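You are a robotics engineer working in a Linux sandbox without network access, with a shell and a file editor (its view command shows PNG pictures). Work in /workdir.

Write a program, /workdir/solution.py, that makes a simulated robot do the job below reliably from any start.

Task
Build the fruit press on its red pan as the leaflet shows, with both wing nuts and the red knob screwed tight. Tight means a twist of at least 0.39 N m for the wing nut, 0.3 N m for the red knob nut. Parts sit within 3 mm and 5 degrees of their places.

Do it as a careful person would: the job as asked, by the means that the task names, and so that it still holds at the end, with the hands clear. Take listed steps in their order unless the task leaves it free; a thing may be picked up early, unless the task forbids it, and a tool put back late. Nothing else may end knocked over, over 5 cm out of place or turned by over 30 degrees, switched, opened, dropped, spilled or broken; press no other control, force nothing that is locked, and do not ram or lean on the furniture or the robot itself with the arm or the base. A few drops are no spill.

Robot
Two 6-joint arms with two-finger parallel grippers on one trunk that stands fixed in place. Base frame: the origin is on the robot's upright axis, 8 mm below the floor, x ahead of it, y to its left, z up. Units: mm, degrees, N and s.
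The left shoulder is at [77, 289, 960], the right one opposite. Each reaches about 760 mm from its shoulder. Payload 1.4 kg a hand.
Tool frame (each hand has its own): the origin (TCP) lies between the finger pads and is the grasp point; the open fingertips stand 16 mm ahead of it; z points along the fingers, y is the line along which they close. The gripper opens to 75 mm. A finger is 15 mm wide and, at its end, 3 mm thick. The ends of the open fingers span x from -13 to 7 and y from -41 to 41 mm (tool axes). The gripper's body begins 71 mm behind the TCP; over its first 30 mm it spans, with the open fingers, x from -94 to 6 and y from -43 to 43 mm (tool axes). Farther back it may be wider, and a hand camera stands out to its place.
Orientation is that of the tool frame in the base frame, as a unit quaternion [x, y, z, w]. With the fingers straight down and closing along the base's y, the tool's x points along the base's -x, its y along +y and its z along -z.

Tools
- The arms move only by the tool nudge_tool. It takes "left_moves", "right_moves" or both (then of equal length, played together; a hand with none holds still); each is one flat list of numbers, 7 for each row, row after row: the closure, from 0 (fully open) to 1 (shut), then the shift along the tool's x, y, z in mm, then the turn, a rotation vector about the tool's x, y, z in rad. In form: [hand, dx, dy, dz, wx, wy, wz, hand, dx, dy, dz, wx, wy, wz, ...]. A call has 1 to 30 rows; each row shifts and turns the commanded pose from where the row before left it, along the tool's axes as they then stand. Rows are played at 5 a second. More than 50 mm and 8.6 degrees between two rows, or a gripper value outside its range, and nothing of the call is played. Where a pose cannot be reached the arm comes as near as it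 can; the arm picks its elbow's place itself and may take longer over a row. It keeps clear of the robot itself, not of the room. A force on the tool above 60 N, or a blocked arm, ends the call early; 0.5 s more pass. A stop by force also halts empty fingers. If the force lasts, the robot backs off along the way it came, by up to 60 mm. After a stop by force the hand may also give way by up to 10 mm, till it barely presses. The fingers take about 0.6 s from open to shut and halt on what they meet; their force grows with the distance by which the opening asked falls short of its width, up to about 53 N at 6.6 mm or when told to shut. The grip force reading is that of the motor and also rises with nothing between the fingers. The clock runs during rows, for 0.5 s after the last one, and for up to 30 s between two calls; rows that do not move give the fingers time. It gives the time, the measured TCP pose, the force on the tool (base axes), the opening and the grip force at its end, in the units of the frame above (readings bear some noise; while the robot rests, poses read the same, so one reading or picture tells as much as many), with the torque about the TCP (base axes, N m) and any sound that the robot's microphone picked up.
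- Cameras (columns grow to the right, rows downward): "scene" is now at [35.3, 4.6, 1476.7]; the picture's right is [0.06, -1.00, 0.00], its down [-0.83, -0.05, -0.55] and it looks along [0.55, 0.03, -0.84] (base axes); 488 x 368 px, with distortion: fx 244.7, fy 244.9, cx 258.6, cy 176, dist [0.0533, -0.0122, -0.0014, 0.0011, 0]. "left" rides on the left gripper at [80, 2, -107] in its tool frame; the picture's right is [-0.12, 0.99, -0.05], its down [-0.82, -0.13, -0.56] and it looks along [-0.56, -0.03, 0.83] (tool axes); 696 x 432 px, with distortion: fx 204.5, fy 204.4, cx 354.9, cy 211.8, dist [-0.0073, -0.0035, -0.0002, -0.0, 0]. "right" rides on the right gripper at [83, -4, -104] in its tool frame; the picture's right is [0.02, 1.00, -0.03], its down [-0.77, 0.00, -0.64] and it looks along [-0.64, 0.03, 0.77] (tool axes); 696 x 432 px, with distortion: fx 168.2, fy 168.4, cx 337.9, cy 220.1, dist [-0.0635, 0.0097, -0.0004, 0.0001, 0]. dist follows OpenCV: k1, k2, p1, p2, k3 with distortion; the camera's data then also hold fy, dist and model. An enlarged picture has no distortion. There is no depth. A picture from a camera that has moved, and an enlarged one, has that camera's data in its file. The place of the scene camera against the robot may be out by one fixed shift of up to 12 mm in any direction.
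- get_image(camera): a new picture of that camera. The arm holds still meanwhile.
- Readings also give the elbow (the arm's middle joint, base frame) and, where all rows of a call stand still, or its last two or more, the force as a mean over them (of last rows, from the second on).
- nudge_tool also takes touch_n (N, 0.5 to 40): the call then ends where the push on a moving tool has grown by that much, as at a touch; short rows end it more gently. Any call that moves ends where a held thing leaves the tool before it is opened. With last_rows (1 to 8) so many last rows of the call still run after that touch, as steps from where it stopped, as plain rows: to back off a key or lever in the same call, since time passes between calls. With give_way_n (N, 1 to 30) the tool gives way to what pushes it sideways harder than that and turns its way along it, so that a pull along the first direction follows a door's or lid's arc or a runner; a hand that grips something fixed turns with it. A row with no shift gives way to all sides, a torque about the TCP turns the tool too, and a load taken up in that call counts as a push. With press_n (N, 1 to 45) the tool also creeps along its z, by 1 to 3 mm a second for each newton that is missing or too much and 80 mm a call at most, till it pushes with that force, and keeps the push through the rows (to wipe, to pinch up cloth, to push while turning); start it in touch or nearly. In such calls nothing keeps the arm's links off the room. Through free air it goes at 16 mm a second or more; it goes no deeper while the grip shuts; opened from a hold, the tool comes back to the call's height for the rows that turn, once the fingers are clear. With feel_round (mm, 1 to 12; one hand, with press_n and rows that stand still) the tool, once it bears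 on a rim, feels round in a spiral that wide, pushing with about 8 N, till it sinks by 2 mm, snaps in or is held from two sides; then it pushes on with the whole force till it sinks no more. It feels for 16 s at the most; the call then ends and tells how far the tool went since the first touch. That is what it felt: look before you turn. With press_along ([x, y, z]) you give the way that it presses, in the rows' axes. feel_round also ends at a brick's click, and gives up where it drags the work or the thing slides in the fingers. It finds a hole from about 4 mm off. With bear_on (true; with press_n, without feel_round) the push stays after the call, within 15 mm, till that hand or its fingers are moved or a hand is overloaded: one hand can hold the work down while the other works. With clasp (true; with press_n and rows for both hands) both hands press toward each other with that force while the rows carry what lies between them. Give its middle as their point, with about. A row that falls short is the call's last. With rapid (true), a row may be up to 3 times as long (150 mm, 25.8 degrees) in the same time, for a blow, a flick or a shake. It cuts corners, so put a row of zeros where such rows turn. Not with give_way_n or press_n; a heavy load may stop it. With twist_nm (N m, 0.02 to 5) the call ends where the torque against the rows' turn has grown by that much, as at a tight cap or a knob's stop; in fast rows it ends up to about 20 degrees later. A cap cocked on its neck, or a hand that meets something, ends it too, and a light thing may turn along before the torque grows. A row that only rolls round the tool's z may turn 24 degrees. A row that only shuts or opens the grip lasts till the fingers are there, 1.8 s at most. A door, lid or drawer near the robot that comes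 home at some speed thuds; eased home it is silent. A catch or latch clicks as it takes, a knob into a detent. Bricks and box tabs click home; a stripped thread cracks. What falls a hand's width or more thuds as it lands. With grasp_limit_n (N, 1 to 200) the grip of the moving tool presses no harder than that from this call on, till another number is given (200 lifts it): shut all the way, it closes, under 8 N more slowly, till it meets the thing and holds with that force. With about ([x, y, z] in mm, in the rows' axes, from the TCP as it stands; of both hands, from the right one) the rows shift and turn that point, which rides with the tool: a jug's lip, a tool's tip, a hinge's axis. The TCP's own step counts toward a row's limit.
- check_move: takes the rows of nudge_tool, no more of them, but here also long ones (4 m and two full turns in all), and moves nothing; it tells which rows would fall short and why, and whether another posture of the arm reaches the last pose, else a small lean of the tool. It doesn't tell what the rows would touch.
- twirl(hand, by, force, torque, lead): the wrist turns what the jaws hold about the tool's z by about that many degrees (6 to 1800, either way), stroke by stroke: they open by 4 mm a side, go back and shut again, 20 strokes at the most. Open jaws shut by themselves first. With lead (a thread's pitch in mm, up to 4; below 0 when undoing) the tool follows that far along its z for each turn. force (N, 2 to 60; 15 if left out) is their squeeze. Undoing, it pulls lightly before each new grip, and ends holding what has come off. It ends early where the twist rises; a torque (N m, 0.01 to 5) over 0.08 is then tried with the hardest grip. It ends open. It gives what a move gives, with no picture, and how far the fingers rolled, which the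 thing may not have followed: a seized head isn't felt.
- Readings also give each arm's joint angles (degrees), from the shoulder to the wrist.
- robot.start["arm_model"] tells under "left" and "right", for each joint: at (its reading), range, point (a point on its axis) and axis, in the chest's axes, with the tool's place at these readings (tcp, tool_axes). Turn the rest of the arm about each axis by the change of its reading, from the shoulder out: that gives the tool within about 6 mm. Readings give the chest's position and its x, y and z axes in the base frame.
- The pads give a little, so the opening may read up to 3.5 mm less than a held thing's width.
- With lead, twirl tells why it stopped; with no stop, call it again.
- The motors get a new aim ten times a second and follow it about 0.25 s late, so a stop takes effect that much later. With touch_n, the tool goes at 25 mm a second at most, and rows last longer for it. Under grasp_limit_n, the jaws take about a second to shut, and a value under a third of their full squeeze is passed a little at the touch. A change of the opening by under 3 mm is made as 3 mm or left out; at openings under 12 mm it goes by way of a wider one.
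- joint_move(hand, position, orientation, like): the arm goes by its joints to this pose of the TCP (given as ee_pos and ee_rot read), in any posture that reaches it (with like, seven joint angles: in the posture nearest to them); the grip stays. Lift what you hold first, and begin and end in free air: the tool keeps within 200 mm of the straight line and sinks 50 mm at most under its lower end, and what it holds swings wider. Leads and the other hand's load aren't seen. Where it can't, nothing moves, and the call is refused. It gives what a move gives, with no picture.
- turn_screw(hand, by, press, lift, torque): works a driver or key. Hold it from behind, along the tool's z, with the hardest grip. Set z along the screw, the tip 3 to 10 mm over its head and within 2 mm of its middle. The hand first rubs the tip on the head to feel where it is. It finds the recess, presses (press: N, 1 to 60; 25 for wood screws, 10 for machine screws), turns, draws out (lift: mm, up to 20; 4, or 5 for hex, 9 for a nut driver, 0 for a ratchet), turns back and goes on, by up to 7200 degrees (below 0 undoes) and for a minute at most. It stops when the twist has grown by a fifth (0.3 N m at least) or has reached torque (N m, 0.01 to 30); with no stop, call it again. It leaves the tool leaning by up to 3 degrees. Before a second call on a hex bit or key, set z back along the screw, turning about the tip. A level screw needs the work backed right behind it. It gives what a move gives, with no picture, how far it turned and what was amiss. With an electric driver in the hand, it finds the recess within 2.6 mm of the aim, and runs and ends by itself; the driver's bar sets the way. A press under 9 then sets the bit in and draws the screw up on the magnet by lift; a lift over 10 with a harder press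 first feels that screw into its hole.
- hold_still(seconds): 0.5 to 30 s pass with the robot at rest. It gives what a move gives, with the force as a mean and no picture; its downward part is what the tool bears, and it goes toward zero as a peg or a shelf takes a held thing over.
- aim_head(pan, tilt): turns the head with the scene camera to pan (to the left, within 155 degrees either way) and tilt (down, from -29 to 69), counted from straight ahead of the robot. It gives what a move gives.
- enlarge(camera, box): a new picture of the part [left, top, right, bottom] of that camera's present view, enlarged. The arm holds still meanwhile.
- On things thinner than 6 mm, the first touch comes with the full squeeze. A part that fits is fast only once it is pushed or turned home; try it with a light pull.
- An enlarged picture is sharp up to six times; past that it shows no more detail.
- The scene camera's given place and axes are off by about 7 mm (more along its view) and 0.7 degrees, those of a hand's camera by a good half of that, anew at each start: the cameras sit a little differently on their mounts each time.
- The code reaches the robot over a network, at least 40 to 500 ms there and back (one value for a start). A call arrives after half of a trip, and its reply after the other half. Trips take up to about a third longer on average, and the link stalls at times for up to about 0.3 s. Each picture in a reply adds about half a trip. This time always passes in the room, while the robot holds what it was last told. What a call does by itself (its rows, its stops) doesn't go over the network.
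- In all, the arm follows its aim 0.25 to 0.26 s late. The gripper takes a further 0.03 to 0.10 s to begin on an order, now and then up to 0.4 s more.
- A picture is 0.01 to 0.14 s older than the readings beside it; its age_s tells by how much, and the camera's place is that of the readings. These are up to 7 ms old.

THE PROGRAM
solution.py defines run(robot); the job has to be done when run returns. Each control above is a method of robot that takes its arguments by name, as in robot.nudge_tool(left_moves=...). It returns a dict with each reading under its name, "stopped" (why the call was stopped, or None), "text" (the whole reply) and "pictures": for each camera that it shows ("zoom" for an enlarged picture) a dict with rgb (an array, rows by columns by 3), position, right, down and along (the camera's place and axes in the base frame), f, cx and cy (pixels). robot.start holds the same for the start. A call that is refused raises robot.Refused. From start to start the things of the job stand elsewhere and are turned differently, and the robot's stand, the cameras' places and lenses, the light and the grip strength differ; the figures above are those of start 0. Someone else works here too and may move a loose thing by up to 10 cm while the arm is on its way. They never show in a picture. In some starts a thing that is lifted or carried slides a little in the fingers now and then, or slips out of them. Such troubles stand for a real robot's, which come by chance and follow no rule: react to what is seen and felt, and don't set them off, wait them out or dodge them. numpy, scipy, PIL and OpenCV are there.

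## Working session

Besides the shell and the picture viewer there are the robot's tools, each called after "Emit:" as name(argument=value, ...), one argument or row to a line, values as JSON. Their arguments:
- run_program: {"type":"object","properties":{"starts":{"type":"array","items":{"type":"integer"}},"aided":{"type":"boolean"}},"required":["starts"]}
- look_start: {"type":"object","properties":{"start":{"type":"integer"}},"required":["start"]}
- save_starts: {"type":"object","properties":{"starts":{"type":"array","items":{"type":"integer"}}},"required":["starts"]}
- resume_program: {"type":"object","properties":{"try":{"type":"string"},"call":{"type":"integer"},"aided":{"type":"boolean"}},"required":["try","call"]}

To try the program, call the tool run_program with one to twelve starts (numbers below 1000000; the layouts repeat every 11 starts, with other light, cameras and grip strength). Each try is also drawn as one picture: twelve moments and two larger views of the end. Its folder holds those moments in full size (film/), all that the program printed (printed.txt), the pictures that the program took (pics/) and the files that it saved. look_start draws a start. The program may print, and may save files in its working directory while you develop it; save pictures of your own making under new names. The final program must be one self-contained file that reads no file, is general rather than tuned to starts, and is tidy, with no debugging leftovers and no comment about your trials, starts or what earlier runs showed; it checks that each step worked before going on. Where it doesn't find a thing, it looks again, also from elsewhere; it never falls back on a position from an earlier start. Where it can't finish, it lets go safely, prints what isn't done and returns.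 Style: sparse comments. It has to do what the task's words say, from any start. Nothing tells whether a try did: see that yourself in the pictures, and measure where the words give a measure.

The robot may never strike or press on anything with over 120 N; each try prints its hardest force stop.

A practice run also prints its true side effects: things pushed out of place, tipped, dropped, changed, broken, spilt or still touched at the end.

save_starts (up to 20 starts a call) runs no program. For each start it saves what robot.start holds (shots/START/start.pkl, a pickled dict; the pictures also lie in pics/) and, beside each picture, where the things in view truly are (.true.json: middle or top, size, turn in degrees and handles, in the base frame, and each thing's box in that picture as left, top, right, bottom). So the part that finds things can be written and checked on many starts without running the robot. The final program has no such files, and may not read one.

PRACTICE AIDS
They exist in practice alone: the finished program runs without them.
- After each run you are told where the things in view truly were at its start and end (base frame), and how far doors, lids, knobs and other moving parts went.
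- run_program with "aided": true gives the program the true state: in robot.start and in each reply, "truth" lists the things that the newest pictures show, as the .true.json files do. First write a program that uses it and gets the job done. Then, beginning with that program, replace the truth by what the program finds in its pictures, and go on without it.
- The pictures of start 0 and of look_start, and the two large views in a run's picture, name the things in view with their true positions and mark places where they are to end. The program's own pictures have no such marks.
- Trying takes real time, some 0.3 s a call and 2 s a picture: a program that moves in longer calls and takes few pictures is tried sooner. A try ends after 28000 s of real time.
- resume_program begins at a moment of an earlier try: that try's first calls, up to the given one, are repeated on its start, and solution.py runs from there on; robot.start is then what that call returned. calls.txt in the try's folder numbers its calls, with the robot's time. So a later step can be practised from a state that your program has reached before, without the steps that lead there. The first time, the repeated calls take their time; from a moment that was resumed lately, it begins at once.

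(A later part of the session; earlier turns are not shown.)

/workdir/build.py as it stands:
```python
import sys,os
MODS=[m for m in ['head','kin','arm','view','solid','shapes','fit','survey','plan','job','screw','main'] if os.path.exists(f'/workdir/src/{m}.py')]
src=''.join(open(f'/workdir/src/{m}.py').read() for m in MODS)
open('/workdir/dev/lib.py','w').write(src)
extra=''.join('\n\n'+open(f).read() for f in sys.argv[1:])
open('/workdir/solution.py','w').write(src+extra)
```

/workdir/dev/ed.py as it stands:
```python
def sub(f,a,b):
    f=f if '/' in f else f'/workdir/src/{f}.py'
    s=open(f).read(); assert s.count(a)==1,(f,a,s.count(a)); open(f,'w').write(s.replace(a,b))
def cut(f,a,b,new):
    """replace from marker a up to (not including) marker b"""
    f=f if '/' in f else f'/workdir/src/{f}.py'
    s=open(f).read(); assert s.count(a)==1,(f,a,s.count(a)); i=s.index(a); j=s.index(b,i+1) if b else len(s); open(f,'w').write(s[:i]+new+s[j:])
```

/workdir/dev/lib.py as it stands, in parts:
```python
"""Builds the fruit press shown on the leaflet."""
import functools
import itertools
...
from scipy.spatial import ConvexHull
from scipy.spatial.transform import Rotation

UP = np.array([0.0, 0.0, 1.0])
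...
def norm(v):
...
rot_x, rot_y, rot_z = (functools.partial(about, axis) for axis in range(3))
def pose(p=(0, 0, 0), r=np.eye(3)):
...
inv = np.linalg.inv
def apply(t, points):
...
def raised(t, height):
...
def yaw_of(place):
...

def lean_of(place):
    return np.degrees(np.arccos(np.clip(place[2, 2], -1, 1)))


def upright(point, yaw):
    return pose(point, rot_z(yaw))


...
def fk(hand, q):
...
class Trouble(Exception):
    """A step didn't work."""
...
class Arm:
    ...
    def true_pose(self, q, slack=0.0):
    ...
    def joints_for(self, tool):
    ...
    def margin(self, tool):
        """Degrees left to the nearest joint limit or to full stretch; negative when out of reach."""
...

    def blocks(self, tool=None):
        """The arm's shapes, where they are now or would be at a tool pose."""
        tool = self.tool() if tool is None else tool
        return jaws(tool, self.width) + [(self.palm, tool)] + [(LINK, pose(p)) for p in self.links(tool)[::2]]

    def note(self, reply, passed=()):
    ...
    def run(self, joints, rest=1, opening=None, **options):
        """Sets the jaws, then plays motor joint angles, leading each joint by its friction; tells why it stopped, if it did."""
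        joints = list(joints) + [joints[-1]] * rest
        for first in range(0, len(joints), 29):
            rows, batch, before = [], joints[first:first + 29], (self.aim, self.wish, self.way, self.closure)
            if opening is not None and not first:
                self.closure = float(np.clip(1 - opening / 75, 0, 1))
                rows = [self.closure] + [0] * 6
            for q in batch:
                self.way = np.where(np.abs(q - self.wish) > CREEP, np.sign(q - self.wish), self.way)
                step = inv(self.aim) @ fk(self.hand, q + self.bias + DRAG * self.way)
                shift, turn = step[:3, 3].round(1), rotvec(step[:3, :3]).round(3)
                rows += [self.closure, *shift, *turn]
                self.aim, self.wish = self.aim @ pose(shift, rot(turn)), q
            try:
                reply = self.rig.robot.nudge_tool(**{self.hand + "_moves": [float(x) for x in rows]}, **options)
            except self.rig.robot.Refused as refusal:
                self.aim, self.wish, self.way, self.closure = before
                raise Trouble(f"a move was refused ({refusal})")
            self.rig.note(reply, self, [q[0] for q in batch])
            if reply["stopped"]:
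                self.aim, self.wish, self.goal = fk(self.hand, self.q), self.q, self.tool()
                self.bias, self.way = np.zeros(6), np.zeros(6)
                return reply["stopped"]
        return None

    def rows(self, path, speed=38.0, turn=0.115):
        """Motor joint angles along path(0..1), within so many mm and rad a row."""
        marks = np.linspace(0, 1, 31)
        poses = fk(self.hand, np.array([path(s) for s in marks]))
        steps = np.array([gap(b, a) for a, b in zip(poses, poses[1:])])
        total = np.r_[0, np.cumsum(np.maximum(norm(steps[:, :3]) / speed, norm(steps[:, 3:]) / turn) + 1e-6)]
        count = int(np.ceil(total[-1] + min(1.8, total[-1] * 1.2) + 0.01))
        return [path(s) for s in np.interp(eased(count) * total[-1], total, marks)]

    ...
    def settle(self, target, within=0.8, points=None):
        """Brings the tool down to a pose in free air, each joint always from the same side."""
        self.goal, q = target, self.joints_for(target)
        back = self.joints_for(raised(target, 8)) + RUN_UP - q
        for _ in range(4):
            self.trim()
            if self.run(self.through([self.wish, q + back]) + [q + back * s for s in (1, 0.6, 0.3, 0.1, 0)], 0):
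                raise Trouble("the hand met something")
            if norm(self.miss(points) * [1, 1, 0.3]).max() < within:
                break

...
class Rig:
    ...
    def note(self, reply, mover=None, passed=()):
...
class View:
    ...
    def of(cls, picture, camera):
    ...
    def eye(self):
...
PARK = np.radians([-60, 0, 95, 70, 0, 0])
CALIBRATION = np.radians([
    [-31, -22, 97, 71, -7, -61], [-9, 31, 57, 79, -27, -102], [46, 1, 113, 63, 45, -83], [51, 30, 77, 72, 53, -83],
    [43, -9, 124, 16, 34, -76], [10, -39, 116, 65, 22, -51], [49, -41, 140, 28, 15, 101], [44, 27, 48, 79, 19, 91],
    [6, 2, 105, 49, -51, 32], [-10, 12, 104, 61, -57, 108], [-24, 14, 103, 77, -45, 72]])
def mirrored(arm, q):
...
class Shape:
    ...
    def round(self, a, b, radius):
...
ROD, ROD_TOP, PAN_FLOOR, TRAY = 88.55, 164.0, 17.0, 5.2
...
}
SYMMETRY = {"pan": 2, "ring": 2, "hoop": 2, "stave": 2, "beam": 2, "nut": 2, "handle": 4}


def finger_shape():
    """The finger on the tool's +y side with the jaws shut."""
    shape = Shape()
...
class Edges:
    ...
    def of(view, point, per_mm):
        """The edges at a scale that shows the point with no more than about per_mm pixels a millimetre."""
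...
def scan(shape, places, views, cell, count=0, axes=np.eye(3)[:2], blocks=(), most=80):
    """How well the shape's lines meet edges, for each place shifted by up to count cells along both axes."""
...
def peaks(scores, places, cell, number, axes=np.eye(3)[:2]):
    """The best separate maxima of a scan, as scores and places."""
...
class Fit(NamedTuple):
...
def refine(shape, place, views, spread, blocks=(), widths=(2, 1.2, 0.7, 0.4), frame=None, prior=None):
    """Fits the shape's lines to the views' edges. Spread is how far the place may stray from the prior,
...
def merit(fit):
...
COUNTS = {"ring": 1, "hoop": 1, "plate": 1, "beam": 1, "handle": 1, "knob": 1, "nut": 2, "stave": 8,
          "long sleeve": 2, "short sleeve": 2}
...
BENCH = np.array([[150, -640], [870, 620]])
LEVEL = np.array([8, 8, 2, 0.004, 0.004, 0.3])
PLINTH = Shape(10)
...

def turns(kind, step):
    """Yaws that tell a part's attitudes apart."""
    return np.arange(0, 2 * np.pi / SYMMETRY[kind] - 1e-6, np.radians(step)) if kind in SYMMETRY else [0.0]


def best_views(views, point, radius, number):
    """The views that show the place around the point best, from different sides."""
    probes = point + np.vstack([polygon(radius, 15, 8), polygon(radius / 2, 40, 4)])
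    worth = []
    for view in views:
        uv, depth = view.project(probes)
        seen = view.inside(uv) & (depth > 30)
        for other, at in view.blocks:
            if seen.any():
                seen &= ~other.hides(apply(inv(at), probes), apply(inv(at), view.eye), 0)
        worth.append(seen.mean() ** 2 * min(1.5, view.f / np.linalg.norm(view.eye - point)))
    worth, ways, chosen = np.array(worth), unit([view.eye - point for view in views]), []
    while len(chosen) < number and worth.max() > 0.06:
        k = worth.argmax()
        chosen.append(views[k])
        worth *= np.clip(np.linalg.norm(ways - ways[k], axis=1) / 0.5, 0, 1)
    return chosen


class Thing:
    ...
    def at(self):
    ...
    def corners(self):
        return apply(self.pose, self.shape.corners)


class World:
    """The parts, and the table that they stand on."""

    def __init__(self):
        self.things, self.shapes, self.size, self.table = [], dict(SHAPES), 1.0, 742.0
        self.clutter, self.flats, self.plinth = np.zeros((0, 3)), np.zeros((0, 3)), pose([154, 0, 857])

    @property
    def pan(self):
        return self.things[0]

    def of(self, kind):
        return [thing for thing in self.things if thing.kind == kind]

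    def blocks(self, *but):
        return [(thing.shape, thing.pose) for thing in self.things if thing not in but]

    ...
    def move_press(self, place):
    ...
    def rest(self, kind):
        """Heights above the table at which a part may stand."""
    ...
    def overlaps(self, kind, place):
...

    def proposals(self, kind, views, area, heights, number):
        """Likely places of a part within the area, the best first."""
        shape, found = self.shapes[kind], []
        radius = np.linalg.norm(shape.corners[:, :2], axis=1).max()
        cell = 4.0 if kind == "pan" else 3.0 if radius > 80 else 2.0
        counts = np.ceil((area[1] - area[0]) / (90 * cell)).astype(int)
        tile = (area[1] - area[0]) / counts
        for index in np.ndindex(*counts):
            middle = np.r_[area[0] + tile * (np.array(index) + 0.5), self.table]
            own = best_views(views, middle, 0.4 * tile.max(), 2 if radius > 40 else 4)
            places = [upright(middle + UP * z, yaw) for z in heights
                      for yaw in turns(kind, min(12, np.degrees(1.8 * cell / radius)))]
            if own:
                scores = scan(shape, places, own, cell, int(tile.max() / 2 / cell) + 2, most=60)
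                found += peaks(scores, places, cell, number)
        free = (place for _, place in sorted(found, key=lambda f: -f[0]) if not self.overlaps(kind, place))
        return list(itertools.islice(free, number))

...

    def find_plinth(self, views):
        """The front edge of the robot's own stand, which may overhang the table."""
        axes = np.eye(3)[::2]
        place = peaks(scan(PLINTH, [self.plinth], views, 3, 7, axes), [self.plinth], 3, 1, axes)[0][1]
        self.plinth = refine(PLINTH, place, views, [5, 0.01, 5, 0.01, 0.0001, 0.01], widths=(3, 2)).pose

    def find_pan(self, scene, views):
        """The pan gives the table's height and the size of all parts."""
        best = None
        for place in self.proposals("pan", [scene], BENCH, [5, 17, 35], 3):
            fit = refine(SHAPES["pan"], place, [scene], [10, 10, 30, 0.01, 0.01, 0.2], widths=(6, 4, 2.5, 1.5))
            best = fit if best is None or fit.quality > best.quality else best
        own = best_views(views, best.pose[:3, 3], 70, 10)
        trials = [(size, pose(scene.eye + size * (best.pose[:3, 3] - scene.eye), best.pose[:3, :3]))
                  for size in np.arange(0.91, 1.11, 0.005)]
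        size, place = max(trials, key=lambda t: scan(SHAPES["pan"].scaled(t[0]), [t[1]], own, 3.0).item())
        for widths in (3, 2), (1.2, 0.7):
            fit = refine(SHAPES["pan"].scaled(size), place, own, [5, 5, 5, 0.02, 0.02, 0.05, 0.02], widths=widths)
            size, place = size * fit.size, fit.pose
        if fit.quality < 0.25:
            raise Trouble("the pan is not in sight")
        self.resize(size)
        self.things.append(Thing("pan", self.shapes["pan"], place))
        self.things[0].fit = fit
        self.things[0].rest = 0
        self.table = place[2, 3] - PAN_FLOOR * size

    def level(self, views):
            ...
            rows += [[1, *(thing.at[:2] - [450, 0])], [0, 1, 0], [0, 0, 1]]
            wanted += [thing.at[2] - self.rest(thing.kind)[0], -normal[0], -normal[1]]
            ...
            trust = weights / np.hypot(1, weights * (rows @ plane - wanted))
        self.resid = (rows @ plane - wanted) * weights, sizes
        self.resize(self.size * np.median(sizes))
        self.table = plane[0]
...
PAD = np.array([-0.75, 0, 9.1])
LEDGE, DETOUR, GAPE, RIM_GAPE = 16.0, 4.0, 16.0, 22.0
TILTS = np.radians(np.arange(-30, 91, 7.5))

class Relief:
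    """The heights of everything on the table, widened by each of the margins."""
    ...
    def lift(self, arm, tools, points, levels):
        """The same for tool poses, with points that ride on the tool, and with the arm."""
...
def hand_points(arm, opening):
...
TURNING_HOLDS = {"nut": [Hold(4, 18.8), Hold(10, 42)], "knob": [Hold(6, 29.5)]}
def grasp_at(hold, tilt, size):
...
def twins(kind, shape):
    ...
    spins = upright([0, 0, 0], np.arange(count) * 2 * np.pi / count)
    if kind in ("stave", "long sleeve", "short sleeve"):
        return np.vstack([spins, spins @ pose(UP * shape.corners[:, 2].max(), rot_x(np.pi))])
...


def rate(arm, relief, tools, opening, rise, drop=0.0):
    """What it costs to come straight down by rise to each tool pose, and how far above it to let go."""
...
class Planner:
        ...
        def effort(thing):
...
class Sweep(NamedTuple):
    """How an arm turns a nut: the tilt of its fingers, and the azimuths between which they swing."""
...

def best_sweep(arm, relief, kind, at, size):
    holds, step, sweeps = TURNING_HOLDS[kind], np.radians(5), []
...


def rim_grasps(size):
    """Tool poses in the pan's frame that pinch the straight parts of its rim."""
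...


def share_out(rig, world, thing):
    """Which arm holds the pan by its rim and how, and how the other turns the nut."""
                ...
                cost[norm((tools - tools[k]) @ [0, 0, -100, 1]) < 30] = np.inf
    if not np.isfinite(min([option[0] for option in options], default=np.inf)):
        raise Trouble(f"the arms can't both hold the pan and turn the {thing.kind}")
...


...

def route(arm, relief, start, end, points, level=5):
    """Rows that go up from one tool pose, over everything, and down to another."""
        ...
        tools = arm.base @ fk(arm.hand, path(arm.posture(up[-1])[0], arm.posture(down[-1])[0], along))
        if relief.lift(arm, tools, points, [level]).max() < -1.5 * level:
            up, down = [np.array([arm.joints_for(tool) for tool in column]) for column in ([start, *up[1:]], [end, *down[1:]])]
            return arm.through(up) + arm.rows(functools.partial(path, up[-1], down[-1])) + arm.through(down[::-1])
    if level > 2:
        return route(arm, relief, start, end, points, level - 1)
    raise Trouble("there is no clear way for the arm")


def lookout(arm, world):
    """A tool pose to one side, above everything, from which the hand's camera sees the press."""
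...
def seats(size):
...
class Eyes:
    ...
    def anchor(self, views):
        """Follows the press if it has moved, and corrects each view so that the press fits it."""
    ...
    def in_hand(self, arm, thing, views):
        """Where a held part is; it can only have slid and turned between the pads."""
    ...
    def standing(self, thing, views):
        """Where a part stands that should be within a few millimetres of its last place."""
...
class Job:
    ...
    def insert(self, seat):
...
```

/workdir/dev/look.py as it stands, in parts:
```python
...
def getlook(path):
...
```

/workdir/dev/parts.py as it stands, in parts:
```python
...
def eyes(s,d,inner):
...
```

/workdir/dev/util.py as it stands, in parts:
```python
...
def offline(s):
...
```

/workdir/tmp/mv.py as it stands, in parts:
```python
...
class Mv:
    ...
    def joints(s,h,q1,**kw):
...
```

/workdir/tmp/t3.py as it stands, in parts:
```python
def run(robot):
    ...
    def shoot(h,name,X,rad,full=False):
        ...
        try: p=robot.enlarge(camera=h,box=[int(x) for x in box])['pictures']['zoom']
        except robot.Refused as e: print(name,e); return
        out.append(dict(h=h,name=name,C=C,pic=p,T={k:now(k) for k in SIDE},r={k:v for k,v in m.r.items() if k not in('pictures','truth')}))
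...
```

```bash
cd /workdir && cat > tmp/e1.py <<'E'
import sys; sys.path.insert(0,'/workdir/dev')
from ed import *
sub('arm','''    def blocks(self, tool=None):
        """The arm's shapes, where they are now or would be at a tool pose."""
        tool = self.tool() if tool is None else tool
        return''','''    def balls(self, tool):
        """Middles and radii of balls that enclose the arm and its hand."""
        hand = np.array([[0, 0, 0, 35], [-20, 0, -30, 45], [-15, 0, -70, 52], [-70, 0, -70, 52], [-44, 0, -120, 40],
                         [35, 0, -120, 25], [*self.mount[:3, 3] - 12 * UP, 30]])
        links = self.links(tool)
        middles = hand[:, :3] @ np.swapaxes(tool[..., :3, :3], -1, -2) + tool[..., None, :3, 3]
        return np.concatenate([links, middles], axis=-2), np.r_[[65] * links.shape[-2], hand[:, 3]]

    def room(self, tools, balls):
        """For each tool pose, how far the arm would be from the other arm's balls."""
        middles, radii = self.balls(tools)
        apart = (cdist(middles.reshape(-1, 3), balls[0]) - balls[1]).min(axis=1)
        return (apart.reshape(middles.shape[:-1]) - radii).min(axis=-1)

    def blocks(self):
        tool = self.tool()
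        return''')
sub('head','from scipy.spatial.transform','from scipy.spatial.distance import cdist\nfrom scipy.spatial.transform')
sub('plan','LEDGE, DETOUR, GAPE, RIM_GAPE = 16.0, 4.0, 16.0, 22.0','LEDGE, DETOUR, GAPE, RIM_GAPE, ELBOW_ROOM = 16.0, 4.0, 16.0, 22.0, 35.0')
cut('plan','def best_sweep','def rim_grasps','''def turning_costs(arm, world, thing):
    """Tool poses on a nut, by tilt and azimuth, and what each costs."""
    holds, relief = TURNING_HOLDS[thing.kind], Relief(world, thing)
    round_about = upright((world.pan.pose @ thing.seat.place)[:3, 3], np.arange(72) * NOTCH)
    tools = np.vstack([round_about @ grasp_at(holds[0], tilt, world.size).tool for tilt in TILTS[2:-1]])
    cost = rate(arm, relief, tools, holds[-1].width * world.size + GAPE, 30)[0] + 1.5 * TILTS[2:-1].repeat(72) ** 2
    cost[np.isinf(rate(arm, relief, tools, holds[0].width * world.size, 0)[0])] = np.inf
    return tools, cost


def best_sweep(arm, kind, cost):
    sweeps = []
    for count in (18, 36) if kind == "nut" else (10, 14, 18, 24, 30, 36):
        worst = ndimage.maximum_filter1d(cost.reshape(-1, 72), count + 1, mode="wrap")
        tilt, middle = divmod(worst.argmin(), 72)
        sweeps.append(Sweep(worst.min() + 70 / count, arm, TILTS[2 + tilt], *(middle + np.array([-count, count]) / 2) * NOTCH))
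    return min(sweeps, key=lambda sweep: sweep.cost)


''')
sub('plan','TILTS = np.radians(np.arange(-30, 91, 7.5))','TILTS, NOTCH = np.radians(np.arange(-30, 91, 7.5)), np.radians(5)')
cut('plan','        for _ in range(4):\n            k = cost.argmin()','    if not np.isfinite(min([option','''        turning, effort = turning_costs(turner, world, thing)
        usable = np.isfinite(effort)
        while np.isfinite(cost.min()) and usable.any():
            k, total = cost.argmin(), effort.copy()
            balls = holder.balls(tools[k])
            room = np.minimum(turner.room(turning[usable], balls), turner.room(raised(turning[usable], 30), balls))
            total[usable] += np.where(room < ELBOW_ROOM, np.inf, (2 - room / ELBOW_ROOM).clip(0) * 2)
            sweep = best_sweep(turner, thing.kind, total)
            options.append((cost[k] + sweep.cost, holder, inv(world.pan.pose) @ tools[k], sweep))
            cost[norm((tools - tools[k]) @ [0, 0, -100, 1]) < 15] = np.inf
''')
sub('plan','def route(arm, relief, start, end, points, level=5):','def route(arm, relief, balls, start, end, points, level=5):')
sub('plan','''        if relief.lift(arm, tools, points, [level]).max() < -1.5 * level:
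''','''        room = arm.room(np.vstack([up, tools, down]), balls)
        if (relief.lift(arm, tools, points, [level]).max() < -1.5 * level and
                room.min() > min(ELBOW_ROOM, room[0], room[-len(down)]) - 8):
''')
sub('plan','return route(arm, relief, start, end, points, level - 1)','return route(arm, relief, balls, start, end, points, level - 1)')
E
python3 tmp/e1.py && python3 build.py && cat > tmp/o4.py <<'E'
import os; os.environ['OPENBLAS_NUM_THREADS']='1'
import sys,time; sys.path.insert(0,'/workdir/dev')
from util import *
for s in map(int,sys.argv[1:]):
    rig,w=offline(s); t0=time.time(); print(s,'pan',w.pan.at,np.degrees(yaw_of(w.pan.pose)).round())
    for group in seats(w.size):
        for seat,t in zip(group,w.of(group[0].kind)): t.pose=w.pan.pose@seat.place; t.seat=seat
        if group[0].kind in TURNING_HOLDS:
            for t in w.of(group[0].kind):
                try:
                    h,g,sw=share_out(rig,w,t); T=w.pan.pose@g; a=sw.arm
                    TT=upright(t.at,np.linspace(sw.low,sw.high,19))@grasp_at(TURNING_HOLDS[t.kind][0],sw.tilt,w.size).tool
                    print('  ',t.kind,t.at[:2],'hold',h.hand,T[:2,3],'tilt %.0f az %.0f cost %.1f'%(np.degrees(np.arcsin(-T[2,0])),np.degrees(np.arctan2(-T[0,1],T[1,1])),rate(h,Relief(w),T[None],22,35)[0][0]),'lean %.2f'%T[2,1],'| sweep %.1f'%sw.cost,np.degrees(sw[2:]),'room %.0f'%a.room(TT,h.balls(T)).min(),'%.0fs'%(time.time()-t0),end=' ')
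                    print(len(route(h,Relief(w),a.balls(lookout(a,w)),lookout(h,w),raised(T,25),hand_points(h,22))),[len(route(a,Relief(w),h.balls(T),lookout(a,w),raised(X,28),hand_points(a,60))) for X in TT[::9]],flush=True)
                except Trouble as e: print('  ',t.kind,'FAIL',e)
E
(python3 tmp/o4.py 0 1 2 3 4 5 > tmp/a.txt 2>&1 & python3 tmp/o4.py 6 7 8 9 10 > tmp/b.txt 2>&1; wait); cat tmp/a.txt tmp/b.txt
```

```text
0 pan [571.   81.1 762.3] 84.0
   nut [561.1  -6.8] hold left [505.1 168.5] tilt 51 az -96 cost 5.0 lean 0.00 | sweep 5.1 [ 52.5 -15.   75. ] room 96 0s 16 [18, 15, 15]
   nut [581.  168.9] hold right [485.8  11.1] tilt 48 az 84 cost 5.0 lean -0.10 | sweep 5.5 [ 52.5 285.  375. ] room 65 1s 16 [15, 15, 16]
   knob [571.   81.1] hold left [505.1 168.5] tilt 51 az -96 cost 5.0 lean 0.00 | sweep 7.1 [67.5  0.  70. ] room 71 2s 16 [18, 17, 17]
1 pan [ 388.6 -153.8  765.7] 84.0
   nut [ 379.4 -245. ] hold left [317.6 -64.7] tilt 45 az -96 cost 5.0 lean 0.10 | sweep 3.2 [ 15. -70. 110.] room 50 1s 17 [21, 13, 19]
   nut [397.8 -62.7] hold right [ 458.1 -243.1] tilt 48 az 84 cost 5.0 lean 0.00 | sweep 4.3 [ 30. 265. 355.] room 103 1s 16 [13, 13, 17]
   knob [ 388.6 -153.8] hold left [317.6 -64.7] tilt 45 az -96 cost 5.0 lean 0.10 | sweep 5.0 [ 30. -35.  85.] room 50 2s 17 [17, 16, 16]
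2 pan [498.7 -99.8 747.2] 104.0
   nut [ 519.7 -187. ] hold left [554.2  -3.7] tilt 51 az -76 cost 5.0 lean 0.00 | sweep 4.1 [ 22.5 -30.   60. ] room 115 1s 17 [17, 15, 15]
   nut [477.7 -12.6] hold right [ 442.9 -194.7] tilt 39 az 104 cost 5.3 lean 0.00 | sweep 4.3 [ 30. 275. 365.] room 95 1s 16 [14, 14, 18]
   knob [498.7 -99.8] hold left [554.2  -3.7] tilt 51 az -76 cost 5.0 lean 0.00 | sweep 4.2 [ 52.5 -35.   85. ] room 71 2s 17 [20, 16, 16]
3 pan [555.1 143.7 741.8] 111.0
   nut [589.4  55.3] hold left [599.9 251.5] tilt 48 az -69 cost 5.0 lean 0.00 | sweep 6.5 [75. -5. 85.] room 115 0s 17 [18, 18, 18]
   nut [520.8 232. ] hold right [507.5  35. ] tilt 44 az 111 cost 2.2 lean -0.20 | sweep 4.1 [ 22.5 -45.   45. ] room 113 1s 18 [14, 14, 17]
   knob [555.1 143.7] hold right [507.5  35. ] tilt 44 az 111 cost 2.2 lean -0.20 | sweep 4.8 [ 45. 295. 385.] room 83 2s 18 [17, 17, 17]
4 pan [451.1 -59.5 758.1] 91.0
   nut [ 452.7 -149.3] hold left [371.6  18.8] tilt 42 az -89 cost 5.0 lean 0.10 | sweep 4.0 [ 15. -25.  65.] room 81 1s 17 [17, 14, 13]
   nut [449.5  30.3] hold right [ 529.1 -138.7] tilt 51 az 91 cost 5.0 lean 0.00 | sweep 4.3 [ 30. 275. 365.] room 118 2s 17 [13, 13, 15]
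   knob [451.1 -59.5] hold right [ 529.1 -138.7] tilt 51 az 91 cost 5.0 lean 0.00 | sweep 5.5 [ 60. 265. 355.] room 71 2s 17 [15, 15, 16]
5 pan [ 501.8 -160.4  743.7] 100.0
   nut [ 518.3 -251.8] hold left [565.  -64.6] tilt 51 az -80 cost 5.0 lean 0.00 | sweep 4.1 [ 22.5 -40.   50. ] room 122 0s 19 [17, 14, 14]
   nut [485.3 -69. ] hold right [ 438.3 -254.6] tilt 36 az 100 cost 7.3 lean 0.00 | sweep 4.8 [ 45. 270. 360.] room 88 1s 16 [16, 15, 16]
   knob [ 501.8 -160.4] hold left [565.  -64.6] tilt 51 az -80 cost 5.0 lean 0.00 | sweep 4.3 [ 52.5 -40.   80. ] room 76 2s 19 [20, 15, 15]
6 pan [425.4 -85.8 761.5] 106.0
   nut [ 451.7 -176. ] hold left [478.8  17.2] tilt 51 az -74 cost 5.0 lean 0.00 | sweep 4.0 [ 15. -40.  50.] room 118 1s 15 [19, 14, 13]
   nut [399.1   4.4] hold right [ 368.4 -187.9] tilt 32 az 106 cost 5.0 lean -0.20 | sweep 4.1 [ 22.5 275.  365. ] room 107 2s 15 [13, 13, 17]
   knob [425.4 -85.8] hold left [478.8  17.2] tilt 51 az -74 cost 5.0 lean 0.00 | sweep 3.8 [ 45. -30.  90.] room 86 2s 15 [20, 15, 15]
7 pan [550.1 118.6 762.4] 104.0
   nut [571.9  31.6] hold left [604.8 215.3] tilt 51 az -76 cost 5.0 lean 0.00 | sweep 5.5 [ 60. -10.  80.] room 110 0s 17 [18, 16, 16]
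   nut [528.3 205.7] hold right [495.4  22.2] tilt 48 az 104 cost 5.0 lean 0.00 | sweep 4.2 [ 22.5 305.  395. ] room 108 1s 17 [14, 14, 16]
   knob [550.1 118.6] hold right [495.4  22.2] tilt 48 az 104 cost 5.0 lean 0.00 | sweep 4.8 [ 45. 295. 385.] room 70 2s 17 [16, 16, 17]
8 pan [580.8 123.7 763.6] 97.0
   nut [591.3  31.7] hold left [525.6 240.8] tilt 44 az 7 cost 5.0 lean -0.20 | sweep 6.0 [ 67.5 -10.   80. ] room 78 0s 19 [17, 15, 15]
   nut [570.2 215.7] hold right [510.1  33.4] tilt 39 az 97 cost 5.0 lean -0.10 | sweep 4.5 [ 37.5 300.  390. ] room 73 1s 16 [14, 14, 16]
   knob [580.8 123.7] hold right [510.1  33.4] tilt 39 az 97 cost 5.0 lean -0.10 | sweep 7.9 [ 52.5 300.  370. ] room 42 1s 16 [17, 17, 17]
9 pan [491.7 154.  766.9] 93.0
   nut [496.4  66.1] hold left [445.5 266.9] tilt 48 az 3 cost 5.0 lean -0.10 | sweep 5.1 [52.5 -5.  85. ] room 79 1s 19 [17, 16, 16]
   nut [487.  241.9] hold right [421.   71.2] tilt 48 az 93 cost 5.0 lean 0.00 | sweep 4.0 [ 15. 310. 400.] room 96 1s 18 [15, 15, 18]
   knob [491.7 154. ] hold right [421.   71.2] tilt 48 az 93 cost 5.0 lean 0.00 | sweep 5.5 [ 30. 295. 385.] room 51 2s 18 [16, 16, 18]
10 pan [560.2 133.7 765.9] 85.0
   nut [552.6  45.2] hold left [491.5 219.7] tilt 51 az -95 cost 5.0 lean 0.00 | sweep 5.5 [ 60. -15.  75.] room 84 0s 16 [18, 15, 15]
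   nut [567.7 222.3] hold right [476.4  61.7] tilt 42 az 85 cost 5.0 lean -0.10 | sweep 4.8 [ 37.5 290.  380. ] room 68 1s 16 [15, 15, 15]
   knob [560.2 133.7] hold left [491.5 219.7] tilt 51 az -95 cost 5.0 lean 0.00 | sweep 7.9 [75. 10. 80.] room 74 2s 16 [17, 17, 17]
```

```bash
cd /workdir && cat > tmp/o6.py <<'E'
import sys,glob; sys.path.insert(0,'/workdir/dev')
from look import *
rng=np.random.default_rng(0); import collections
R=collections.defaultdict(list); mode=sys.argv[1]
for p in sorted(glob.glob(f'/workdir/runs/016*/look*_{mode}.pkl')+glob.glob(f'/workdir/runs/025*/look*_{mode}.pkl')):
    D,job,views,t,fit=getlook(p); w=job.world
    if t.kind=='stave' and rng.random()<.5: continue
    a=rng.uniform(0,6.3); sh=np.r_[np.cos(a),np.sin(a),0]*rng.uniform(18,45)
    if mode=='stand':
        f=job.eyes.standing(t,views); t.pose=pose(sh)@t.pose; g=job.eyes.standing(t,views); R[t.kind].append((merit(f),merit(g),f.quality,g.quality))
    else:
        f=job.eyes.anchor(views); h=job.eyes.in_hand(job.move.arm,t,views); t0=t.pose; t.pose=pose(sh)@t.pose; k=job.eyes.in_hand(job.move.arm,t,views); t.pose=t0
        w.move_press(pose(sh)@w.pan.pose); g=job.eyes.anchor(views); R[t.kind].append((f.quality,g.quality,f.seen,merit(h),merit(k)))
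np.set_printoptions(precision=2)
for k,v in R.items():
    print(k); print(np.sort(np.array(v),axis=0).T)
E
(python3 tmp/o6.py stand > tmp/a.txt 2>&1 & python3 tmp/o6.py hand > tmp/b.txt 2>&1; wait); cat tmp/a.txt tmp/b.txt
```

```text
stave
[[0.33 0.46 0.48 0.49 0.49 0.5  0.51 0.53 0.53 0.53 0.53 0.53 0.54 0.54 0.56 0.56 0.57 0.57 0.57 0.57 0.6  0.6  0.61]
 [0.06 0.07 0.1  0.1  0.12 0.17 0.17 0.18 0.19 0.19 0.22 0.23 0.24 0.25 0.26 0.26 0.27 0.27 0.3  0.31 0.32 0.32 0.32]
 [0.47 0.63 0.65 0.66 0.67 0.67 0.68 0.68 0.69 0.7  0.71 0.71 0.71 0.72 0.73 0.74 0.75 0.75 0.77 0.77 0.79 0.8  0.81]
 [0.09 0.09 0.13 0.15 0.16 0.21 0.22 0.24 0.24 0.25 0.31 0.32 0.33 0.33 0.34 0.34 0.34 0.4  0.4  0.42 0.44 0.45 0.52]]
long sleeve
[[0.33 0.44 0.44 0.48 0.5  0.5  0.51 0.58 0.6 ]
 [0.03 0.09 0.12 0.17 0.18 0.21 0.25 0.29 0.29]
 [0.5  0.59 0.61 0.63 0.64 0.68 0.75 0.75 0.75]
 [0.06 0.13 0.15 0.23 0.23 0.32 0.36 0.45 0.45]]
hoop
[[0.42 0.43 0.43 0.47]
 [0.06 0.08 0.08 0.13]
 [0.56 0.57 0.59 0.64]
 [0.09 0.11 0.12 0.18]]
plate
[[0.5  0.54 0.55 0.58]
 [0.09 0.14 0.15 0.17]
 [0.67 0.68 0.69 0.73]
 [0.12 0.19 0.19 0.22]]
short sleeve
[[0.54 0.56 0.58 0.59 0.6  0.64]
 [0.05 0.09 0.15 0.16 0.16 0.18]
 [0.68 0.71 0.74 0.75 0.8  0.8 ]
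 [0.07 0.12 0.2  0.2  0.21 0.26]]
ring
[[0.42 0.47 0.53 0.63]
 [0.07 0.08 0.1  0.11]
 [0.62 0.72 0.8  0.8 ]
 [0.11 0.12 0.13 0.14]]
beam
[[0.52 0.53]
 [0.12 0.14]
 [0.68 0.71]
 [0.15 0.19]]
nut
[[0.38 0.42]
 [0.08 0.13]
 [0.56 0.57]
 [0.1  0.2 ]]
handle
[[0.44]
 [0.1 ]
 [0.56]
 [0.12]]
knob
[[0.47]
 [0.07]
 [0.7 ]
 [0.11]]
stave
[[0.52 0.59 0.6  0.61 0.62 0.64 0.64 0.64 0.64 0.65 0.65 0.66 0.66 0.67 0.67 0.67 0.68 0.68 0.68 0.7  0.71 0.75]
 [0.09 0.1  0.1  0.11 0.12 0.13 0.14 0.14 0.15 0.15 0.16 0.16 0.16 0.17 0.17 0.17 0.18 0.18 0.19 0.23 0.24 0.58]
 [0.77 0.9  1.4  1.42 1.5  1.7  1.71 1.76 1.79 1.82 1.88 1.99 2.   2.02 2.06 2.08 2.14 2.21 2.21 2.23 2.24 2.26]
 [0.46 0.51 0.54 0.55 0.55 0.55 0.55 0.56 0.56 0.56 0.56 0.57 0.57 0.57 0.58 0.6  0.6  0.61 0.62 0.65 0.66 0.67]
 [0.07 0.11 0.12 0.13 0.13 0.15 0.16 0.17 0.19 0.19 0.2  0.21 0.21 0.24 0.24 0.25 0.25 0.25 0.28 0.3  0.31 0.32]]
long sleeve
[[0.55 0.58 0.59 0.62 0.63 0.64 0.64 0.65 0.66]
 [0.08 0.12 0.13 0.14 0.14 0.15 0.17 0.19 0.27]
 [0.4  0.44 0.46 0.55 0.79 0.9  0.96 1.02 1.07]
 [0.44 0.48 0.48 0.49 0.49 0.52 0.53 0.54 0.56]
 [0.12 0.16 0.17 0.17 0.19 0.19 0.27 0.28 0.29]]
hoop
[[0.56 0.6  0.6  0.64 0.64]
 [0.12 0.13 0.18 0.18 0.64]
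 [1.57 1.64 1.75 1.78 1.8 ]
 [0.47 0.49 0.5  0.52 0.53]
 [0.13 0.15 0.16 0.17 0.21]]
plate
[[0.57 0.58 0.62 0.64]
 [0.1  0.12 0.14 0.17]
 [1.58 1.73 1.82 1.82]
 [0.61 0.62 0.62 0.67]
 [0.11 0.15 0.18 0.19]]
ring
[[0.55 0.65 0.68 0.7  0.7  0.7  0.74 0.8 ]
 [0.12 0.12 0.15 0.16 0.22 0.24 0.24 0.52]
 [1.21 1.22 1.23 1.26 1.29 1.36 1.43 1.43]
 [0.43 0.44 0.45 0.45 0.46 0.47 0.48 0.56]
 [0.15 0.16 0.16 0.17 0.17 0.18 0.19 0.19]]
short sleeve
[[0.6  0.65 0.66 0.67 0.68]
 [0.11 0.12 0.13 0.14 0.18]
 [0.42 0.76 1.04 1.14 1.2 ]
 [0.4  0.46 0.52 0.53 0.55]
 [0.1  0.12 0.2  0.25 0.26]]
beam
[[0.62 0.63]
 [0.1  0.13]
 [1.4  1.41]
 [0.48 0.48]
 [0.12 0.17]]
nut
[[0.6  0.65]
 [0.11 0.61]
 [1.31 1.38]
 [0.48 0.49]
 [0.23 0.26]]
handle
[[0.56]
 [0.56]
 [1.39]
 [0.43]
 [0.12]]
knob
[[0.6 ]
 [0.12]
 [0.87]
 [0.33]
 [0.13]]
```

```bash
cd /workdir && cat > tmp/o7.py <<'E'
import os; os.environ['OPENBLAS_NUM_THREADS']='1'
import sys,time; sys.path.insert(0,'/workdir/dev')
from util import *
for s in 0,1,9:
    rig,w=offline(s); print('table',w.table,w.size)
    for a in rig.arms.values():
        Q=[a.joints_for(lookout(a,w))]+[mirrored(a,q) for q in [PARK,*CALIBRATION,PARK]]; P=hand_points(a,75)
        print(a.hand,[int(apply(a.true_pose(q),P)[:,2].min()-w.table) for q in Q],[int(min(apply(a.true_pose(q),P)[:,2].min() for q in np.linspace(p,r,15))-w.table) for p,r in zip(Q,Q[1:])])
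        if s==0: print(np.array([a.true_pose(q)[:2,3] for q in Q]).T)
E
python3 tmp/o7.py
```

```text
table 746.6005493193644 0.9982943443053764
left [279, 250, 329, 244, 228, 230, 246, 301, 245, 312, 256, 222, 217, 250] [245, 250, 244, 226, 228, 230, 246, 242, 245, 256, 222, 217, 217]
[[340.  197.  262.2 510.7 347.7 425.1 400.6 251.2 248.  396.  346.1 417.  365.4 197. ]
 [461.1 549.1 448.9 336.6 206.5  89.9 148.8 359.5  76.  -17.5 124.5 200.9 279.4 549.1]]
right [294, 245, 323, 242, 225, 227, 237, 294, 237, 307, 256, 219, 214, 245] [245, 245, 242, 223, 225, 226, 237, 234, 237, 256, 219, 214, 214]
[[ 340.   202.1  263.5  509.4  350.   429.3  404.7  252.1  252.8  399.8  348.8  422.   370.6  202.1]
 [-298.9 -543.3 -445.8 -338.1 -214.3  -98.3 -154.3 -360.6  -80.6   11.6 -127.  -204.3 -280.7 -543.3]]
table 748.4334395268085 1.0350094449007186
left [295, 252, 330, 244, 232, 235, 249, 305, 241, 311, 252, 225, 220, 252] [252, 252, 244, 229, 232, 233, 249, 239, 241, 252, 225, 220, 216]
right [295, 247, 322, 241, 227, 230, 237, 294, 232, 305, 252, 218, 214, 247] [246, 247, 241, 224, 227, 228, 237, 229, 232, 252, 218, 214, 214]
table 750.2859866725655 0.9941469062684569
left [275, 249, 327, 243, 230, 233, 247, 302, 237, 309, 250, 223, 218, 249] [244, 249, 243, 227, 230, 232, 247, 235, 237, 250, 223, 218, 213]
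right [295, 251, 334, 246, 225, 227, 251, 305, 256, 318, 261, 225, 219, 251] [251, 251, 246, 225, 225, 227, 251, 251, 256, 261, 225, 219, 216]
```

```bash
cd /workdir && cat > tmp/e2.py <<'E'
import sys; sys.path.insert(0,'/workdir/dev')
from ed import *
# ---- arm
sub('head','import functools','import contextlib\nimport functools')
cut('arm','            if reply["stopped"]:','    def rows(','''            short = "out of reach" in reply["text"]
            if short or reply["stopped"]:
                self.aim, self.wish, self.goal = fk(self.hand, self.q), self.q, self.tool()
                self.bias, self.way = np.zeros(6), np.zeros(6)
            if short:
                with contextlib.suppress(robot.Refused):
                    self.rig.note(robot.joint_move(hand=self.hand, position=reply[self.hand + "_ee_pos"],
                                                   orientation=reply[self.hand + "_ee_rot"],
                                                   like=reply[self.hand + "_joint angles"]))
                raise Trouble("the arm fell short")
            if "leant on" in reply["text"]:
                raise Trouble("the arm touched something")
            if reply["stopped"]:
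                return reply["stopped"]
        return None

''')
sub('arm','joints = list(joints) + [joints[-1]] * rest','robot, joints = self.rig.robot, list(joints) + [joints[-1]] * rest')
sub('arm','reply = self.rig.robot.nudge_tool','reply = robot.nudge_tool')
sub('arm','except self.rig.robot.Refused','except robot.Refused')
# ---- shapes
sub('shapes','''"handle": 4}
''','''"handle": 4}
TIPPED = {"stave": [(90, 0), (90, 90)], "long sleeve": [(90, 0)], "short sleeve": [(90, 0)], "plate": [(106, 0)],
          "beam": [(95, 0)], "nut": [(109, 0), (90, 0)], "knob": [(45, 0), (90, 0)]}
REVERSIBLE = ("stave", "long sleeve", "short sleeve")
''')
sub('plan','''if kind in ("stave", "long sleeve", "short sleeve"):''','if kind in REVERSIBLE:')
# ---- survey
cut('survey','def turns(','def best_views','''def turns(kind, step, tipped=False):
    """Yaws that tell a part's attitudes apart."""
    count = 1 + (kind in REVERSIBLE) if tipped else SYMMETRY.get(kind)
    return np.arange(0, 2 * np.pi / count - 1e-6, np.radians(step)) if count else [0.0]


''')
sub('survey','''        return apply(self.pose, self.shape.corners)

''','''        return apply(self.pose, self.shape.corners)

    def around(self, margin):
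        """Points that enclose the part with a margin."""
        return np.vstack([self.corners() + margin * way for way in [*np.eye(3), *-np.eye(3)]])

    def variants(self, count):
        """Its pose, and if that would show, the same turned by count small steps either way."""
        if self.kind not in SYMMETRY and not tipped(self.pose):
            return self.pose[None]
        middle = self.corners().mean(axis=0)
        step = 2 / norm((self.corners() - middle)[:, :2]).max()
        return upright(middle, step * np.arange(-count, count + 1)) @ pose(-middle) @ self.pose

''')
cut('kin','def lean_of','def upright','''def tipped(place):
    return abs(place[2, 2]) < 0.95


''')
sub('survey','''pose([154, 0, 857])
''','''pose([154, 0, 857])
        self.letdowns = []
''')
sub('survey','''    def blocks(self, *but):''','''    def missing(self, kind):
        return COUNTS[kind] - len(self.of(kind))

    def doubt(self, kind, place):
        """How often a part of this kind has given trouble at this place."""
        middle = self.shapes[kind].corners.mean(axis=0)
        return sum(kind == other and norm(apply(place, middle) - apply(at, middle)) < 8 for other, at in self.letdowns)

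    def blocks(self, *but):''')
cut('survey','    def proposals(','    def find_plinth','''    def attitudes(self, kind):
        """The ways in which a part may stand or lie on a flat top."""
        corners, ways = self.shapes[kind].corners, [np.eye(4)]
        for tip, spin in np.radians(TIPPED.get(kind, [])):
            turn = rot_x(tip) @ rot_z(spin)
            ways.append(pose(-np.r_[turn[:2] @ corners.mean(axis=0), (corners @ turn[2]).min()], turn))
        return ways

    def proposals(self, kind, views, area, heights, number, attitude=np.eye(4)):
        """Likely places of a part within the area, the best first."""
        shape, found = self.shapes[kind], []
        radius = norm(apply(attitude, shape.corners)[:, :2]).max()
        cell = 4.0 if kind == "pan" else 3.0 if radius > 80 else 2.0
        counts = np.ceil((area[1] - area[0]) / (90 * cell)).astype(int)
        tile = (area[1] - area[0]) / counts
        for index in np.ndindex(*counts):
            middle = np.r_[area[0] + tile * (np.array(index) + 0.5), self.table]
            own = best_views(views, middle, 0.4 * tile.max(), 2 if radius > 40 else 4)
            places = [upright(middle + UP * z, yaw) @ attitude for z in heights
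                      for yaw in turns(kind, min(12, np.degrees(1.8 * cell / radius)), tipped(attitude))]
            if own:
                scores = scan(shape, places, own, cell, int(tile.max() / 2 / cell) + 2, most=60)
                found += peaks(scores, places, cell, number)
        free = (place for _, place in sorted(found, key=lambda f: -f[0]) if not self.overlaps(kind, place))
        return list(itertools.islice(free, number))

    def pin_down(self, kind, place, views):
        """Fits a part that stands or lies near the place."""
        thing, lying = Thing(kind, self.shapes[kind], place), tipped(place)
        middle, low = thing.corners()[:, :2].mean(axis=0), thing.corners()[:, 2].min()
        blocks = [block for block in self.blocks() if norm(block[1][:3, 3] - thing.at) < 250]
        views = best_views(views, np.r_[middle, low], 0.6 * norm(thing.corners()[:, :2] - middle).max(), 6)
        if not views:
            return Fit(place, 0.0, 0.0, 1.0)
        heights = np.arange(0, 22, TRAY) if lying else self.rest(kind)
        places = np.vstack([raised(thing.variants(2), self.table + z - low) for z in heights])
        start = peaks(scan(thing.shape, places, views[:4], 1.3, 6, blocks=blocks), places, 1.3, 1)[0][1]
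        return refine(thing.shape, start, views, ASKEW if lying else LEVEL, blocks, (3, 2, 1.2, 0.7)[not lying:])

    def find(self, kinds, views, area, least, spare=5, lying=False):
        """Adds the missing parts of these kinds, as far as the views show them."""
        worth = lambda found: merit(found[1]) - 0.05 * self.doubt(found[0], found[1].pose)
        fits = [(kind, self.pin_down(kind, place, views)) for kind in kinds if self.missing(kind)
                for attitude in self.attitudes(kind)[:None if lying else 1]
                for place in self.proposals(kind, views, area, [np.mean(self.rest(kind))],
                                            2 * self.missing(kind) + spare, attitude)]
        while fits := [(kind, fit) for kind, fit in fits if self.missing(kind) and not self.overlaps(kind, fit.pose)]:
            kind, best = max(fits, key=worth)
            if worth((kind, best)) < least:
                return
            thing = Thing(kind, self.shapes[kind], best.pose)
            self.things.append(thing)
            fits = [(kind, self.pin_down(kind, fit.pose, views) if norm(fit.pose[:3, 3] - thing.at) < 70 else fit)
                    for kind, fit in fits if self.missing(kind) and not self.overlaps(kind, fit.pose)]

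''')
sub('survey','LEVEL = np.array([8, 8, 2, 0.004, 0.004, 0.3])','LEVEL, ASKEW = [8, 8, 2, 0.004, 0.004, 0.3], [5, 5, 2, 0.05, 0.05, 0.2]')
sub('survey','''        self.things[0].fit = fit
        self.things[0].rest = 0
''','')
sub('survey','''        self.resid = (rows @ plane - wanted) * weights, sizes
''','')
sub('survey','def turns(kind, step, tipped=False):','def turns(kind, step, lying=False):')
sub('survey','if tipped else SYMMETRY','if lying else SYMMETRY')
E
python3 tmp/e2.py; grep -n "lean_of" src/*.py dev/*.py | grep -v lib.py; cat dev/tsurvey.py
```

```text
import os; os.environ['OPENBLAS_NUM_THREADS']='1'
import sys,time; sys.path.insert(0,'/workdir/dev')
from util import *
cv2.setNumThreads(1)
NAMES={'press pan':'pan','foot ring':'ring','oak stave':'stave','top hoop':'hoop','press plate':'plate'}
def vs_truth(w,truth):
    P=[];Q=[];N=[];Y=[]
    for t in truth:
        k=NAMES.get(t['name'],t['name']); c=np.r_[t['centre'][:2],t['foot_top_z'][0]]
        if k=='pan' or not w.of(k): continue
        m=min(w.of(k),key=lambda x:np.linalg.norm(x.at-c)); P.append(m.at);Q.append(c);N.append(k);Y.append(np.degrees(wrap(yaw_of(m.pose)-np.radians(t['yaw']),np.pi)) if k in SYMMETRY else 0)
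    P=np.array(P);Q=np.array(Q); ok=np.linalg.norm(P-Q,axis=1)<25
    R=Rotation.align_vectors(Q[ok]-Q[ok].mean(0),P[ok]-P[ok].mean(0))[0]; E=R.apply(P-P[ok].mean(0))+Q[ok].mean(0)-Q
    return f'n{len(P)} xy {np.linalg.norm(E[:,:2],axis=1).max():.1f} z {np.abs(E[:,2]).max():.1f} yaw {np.ptp(Y):.1f}'
for s in map(int,sys.argv[1:]):
    D,sv,views=load(s); views=[sv]+views
    for v in views: v.blocks.append((PLINTH,np.eye(4)))
    w=World(); w.clutter=D['cloud']; t=time.time(); w.find_pan(sv,views); ch=w.level(views); T=[f'pan {time.time()-t:.0f}']
    for kinds in ALIKE:
        t=time.time(); w.find(kinds,views,BENCH,.05); T.append(f'{time.time()-t:.0f}')
        if kinds==['beam']: ch=w.level(views)@ch; res=w.resid
    print(s,'size %.3f table %.1f'%(w.size,w.table),' '.join(T),vs_truth(w,D['start']['truth']))
    print('   ',' '.join(f'{k[:3]} {min(merit(t.fit) for t in w.of(k)):.2f}/{w.of(k)[-1].rest:.2f}' for k in COUNTS),len(w.things),flush=True)
    cv2.imwrite(f'/workdir/tmp/sv{s}.png',overlay(sv,w.blocks(),crop=30,size=980)[...,::-1])
    pickle.dump(dict(things=[(t.kind,t.pose) for t in w.things],size=w.size,table=w.table,change=ch,clutter=w.clutter),open(f'/workdir/tmp/w{s}.pkl','wb'))
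```

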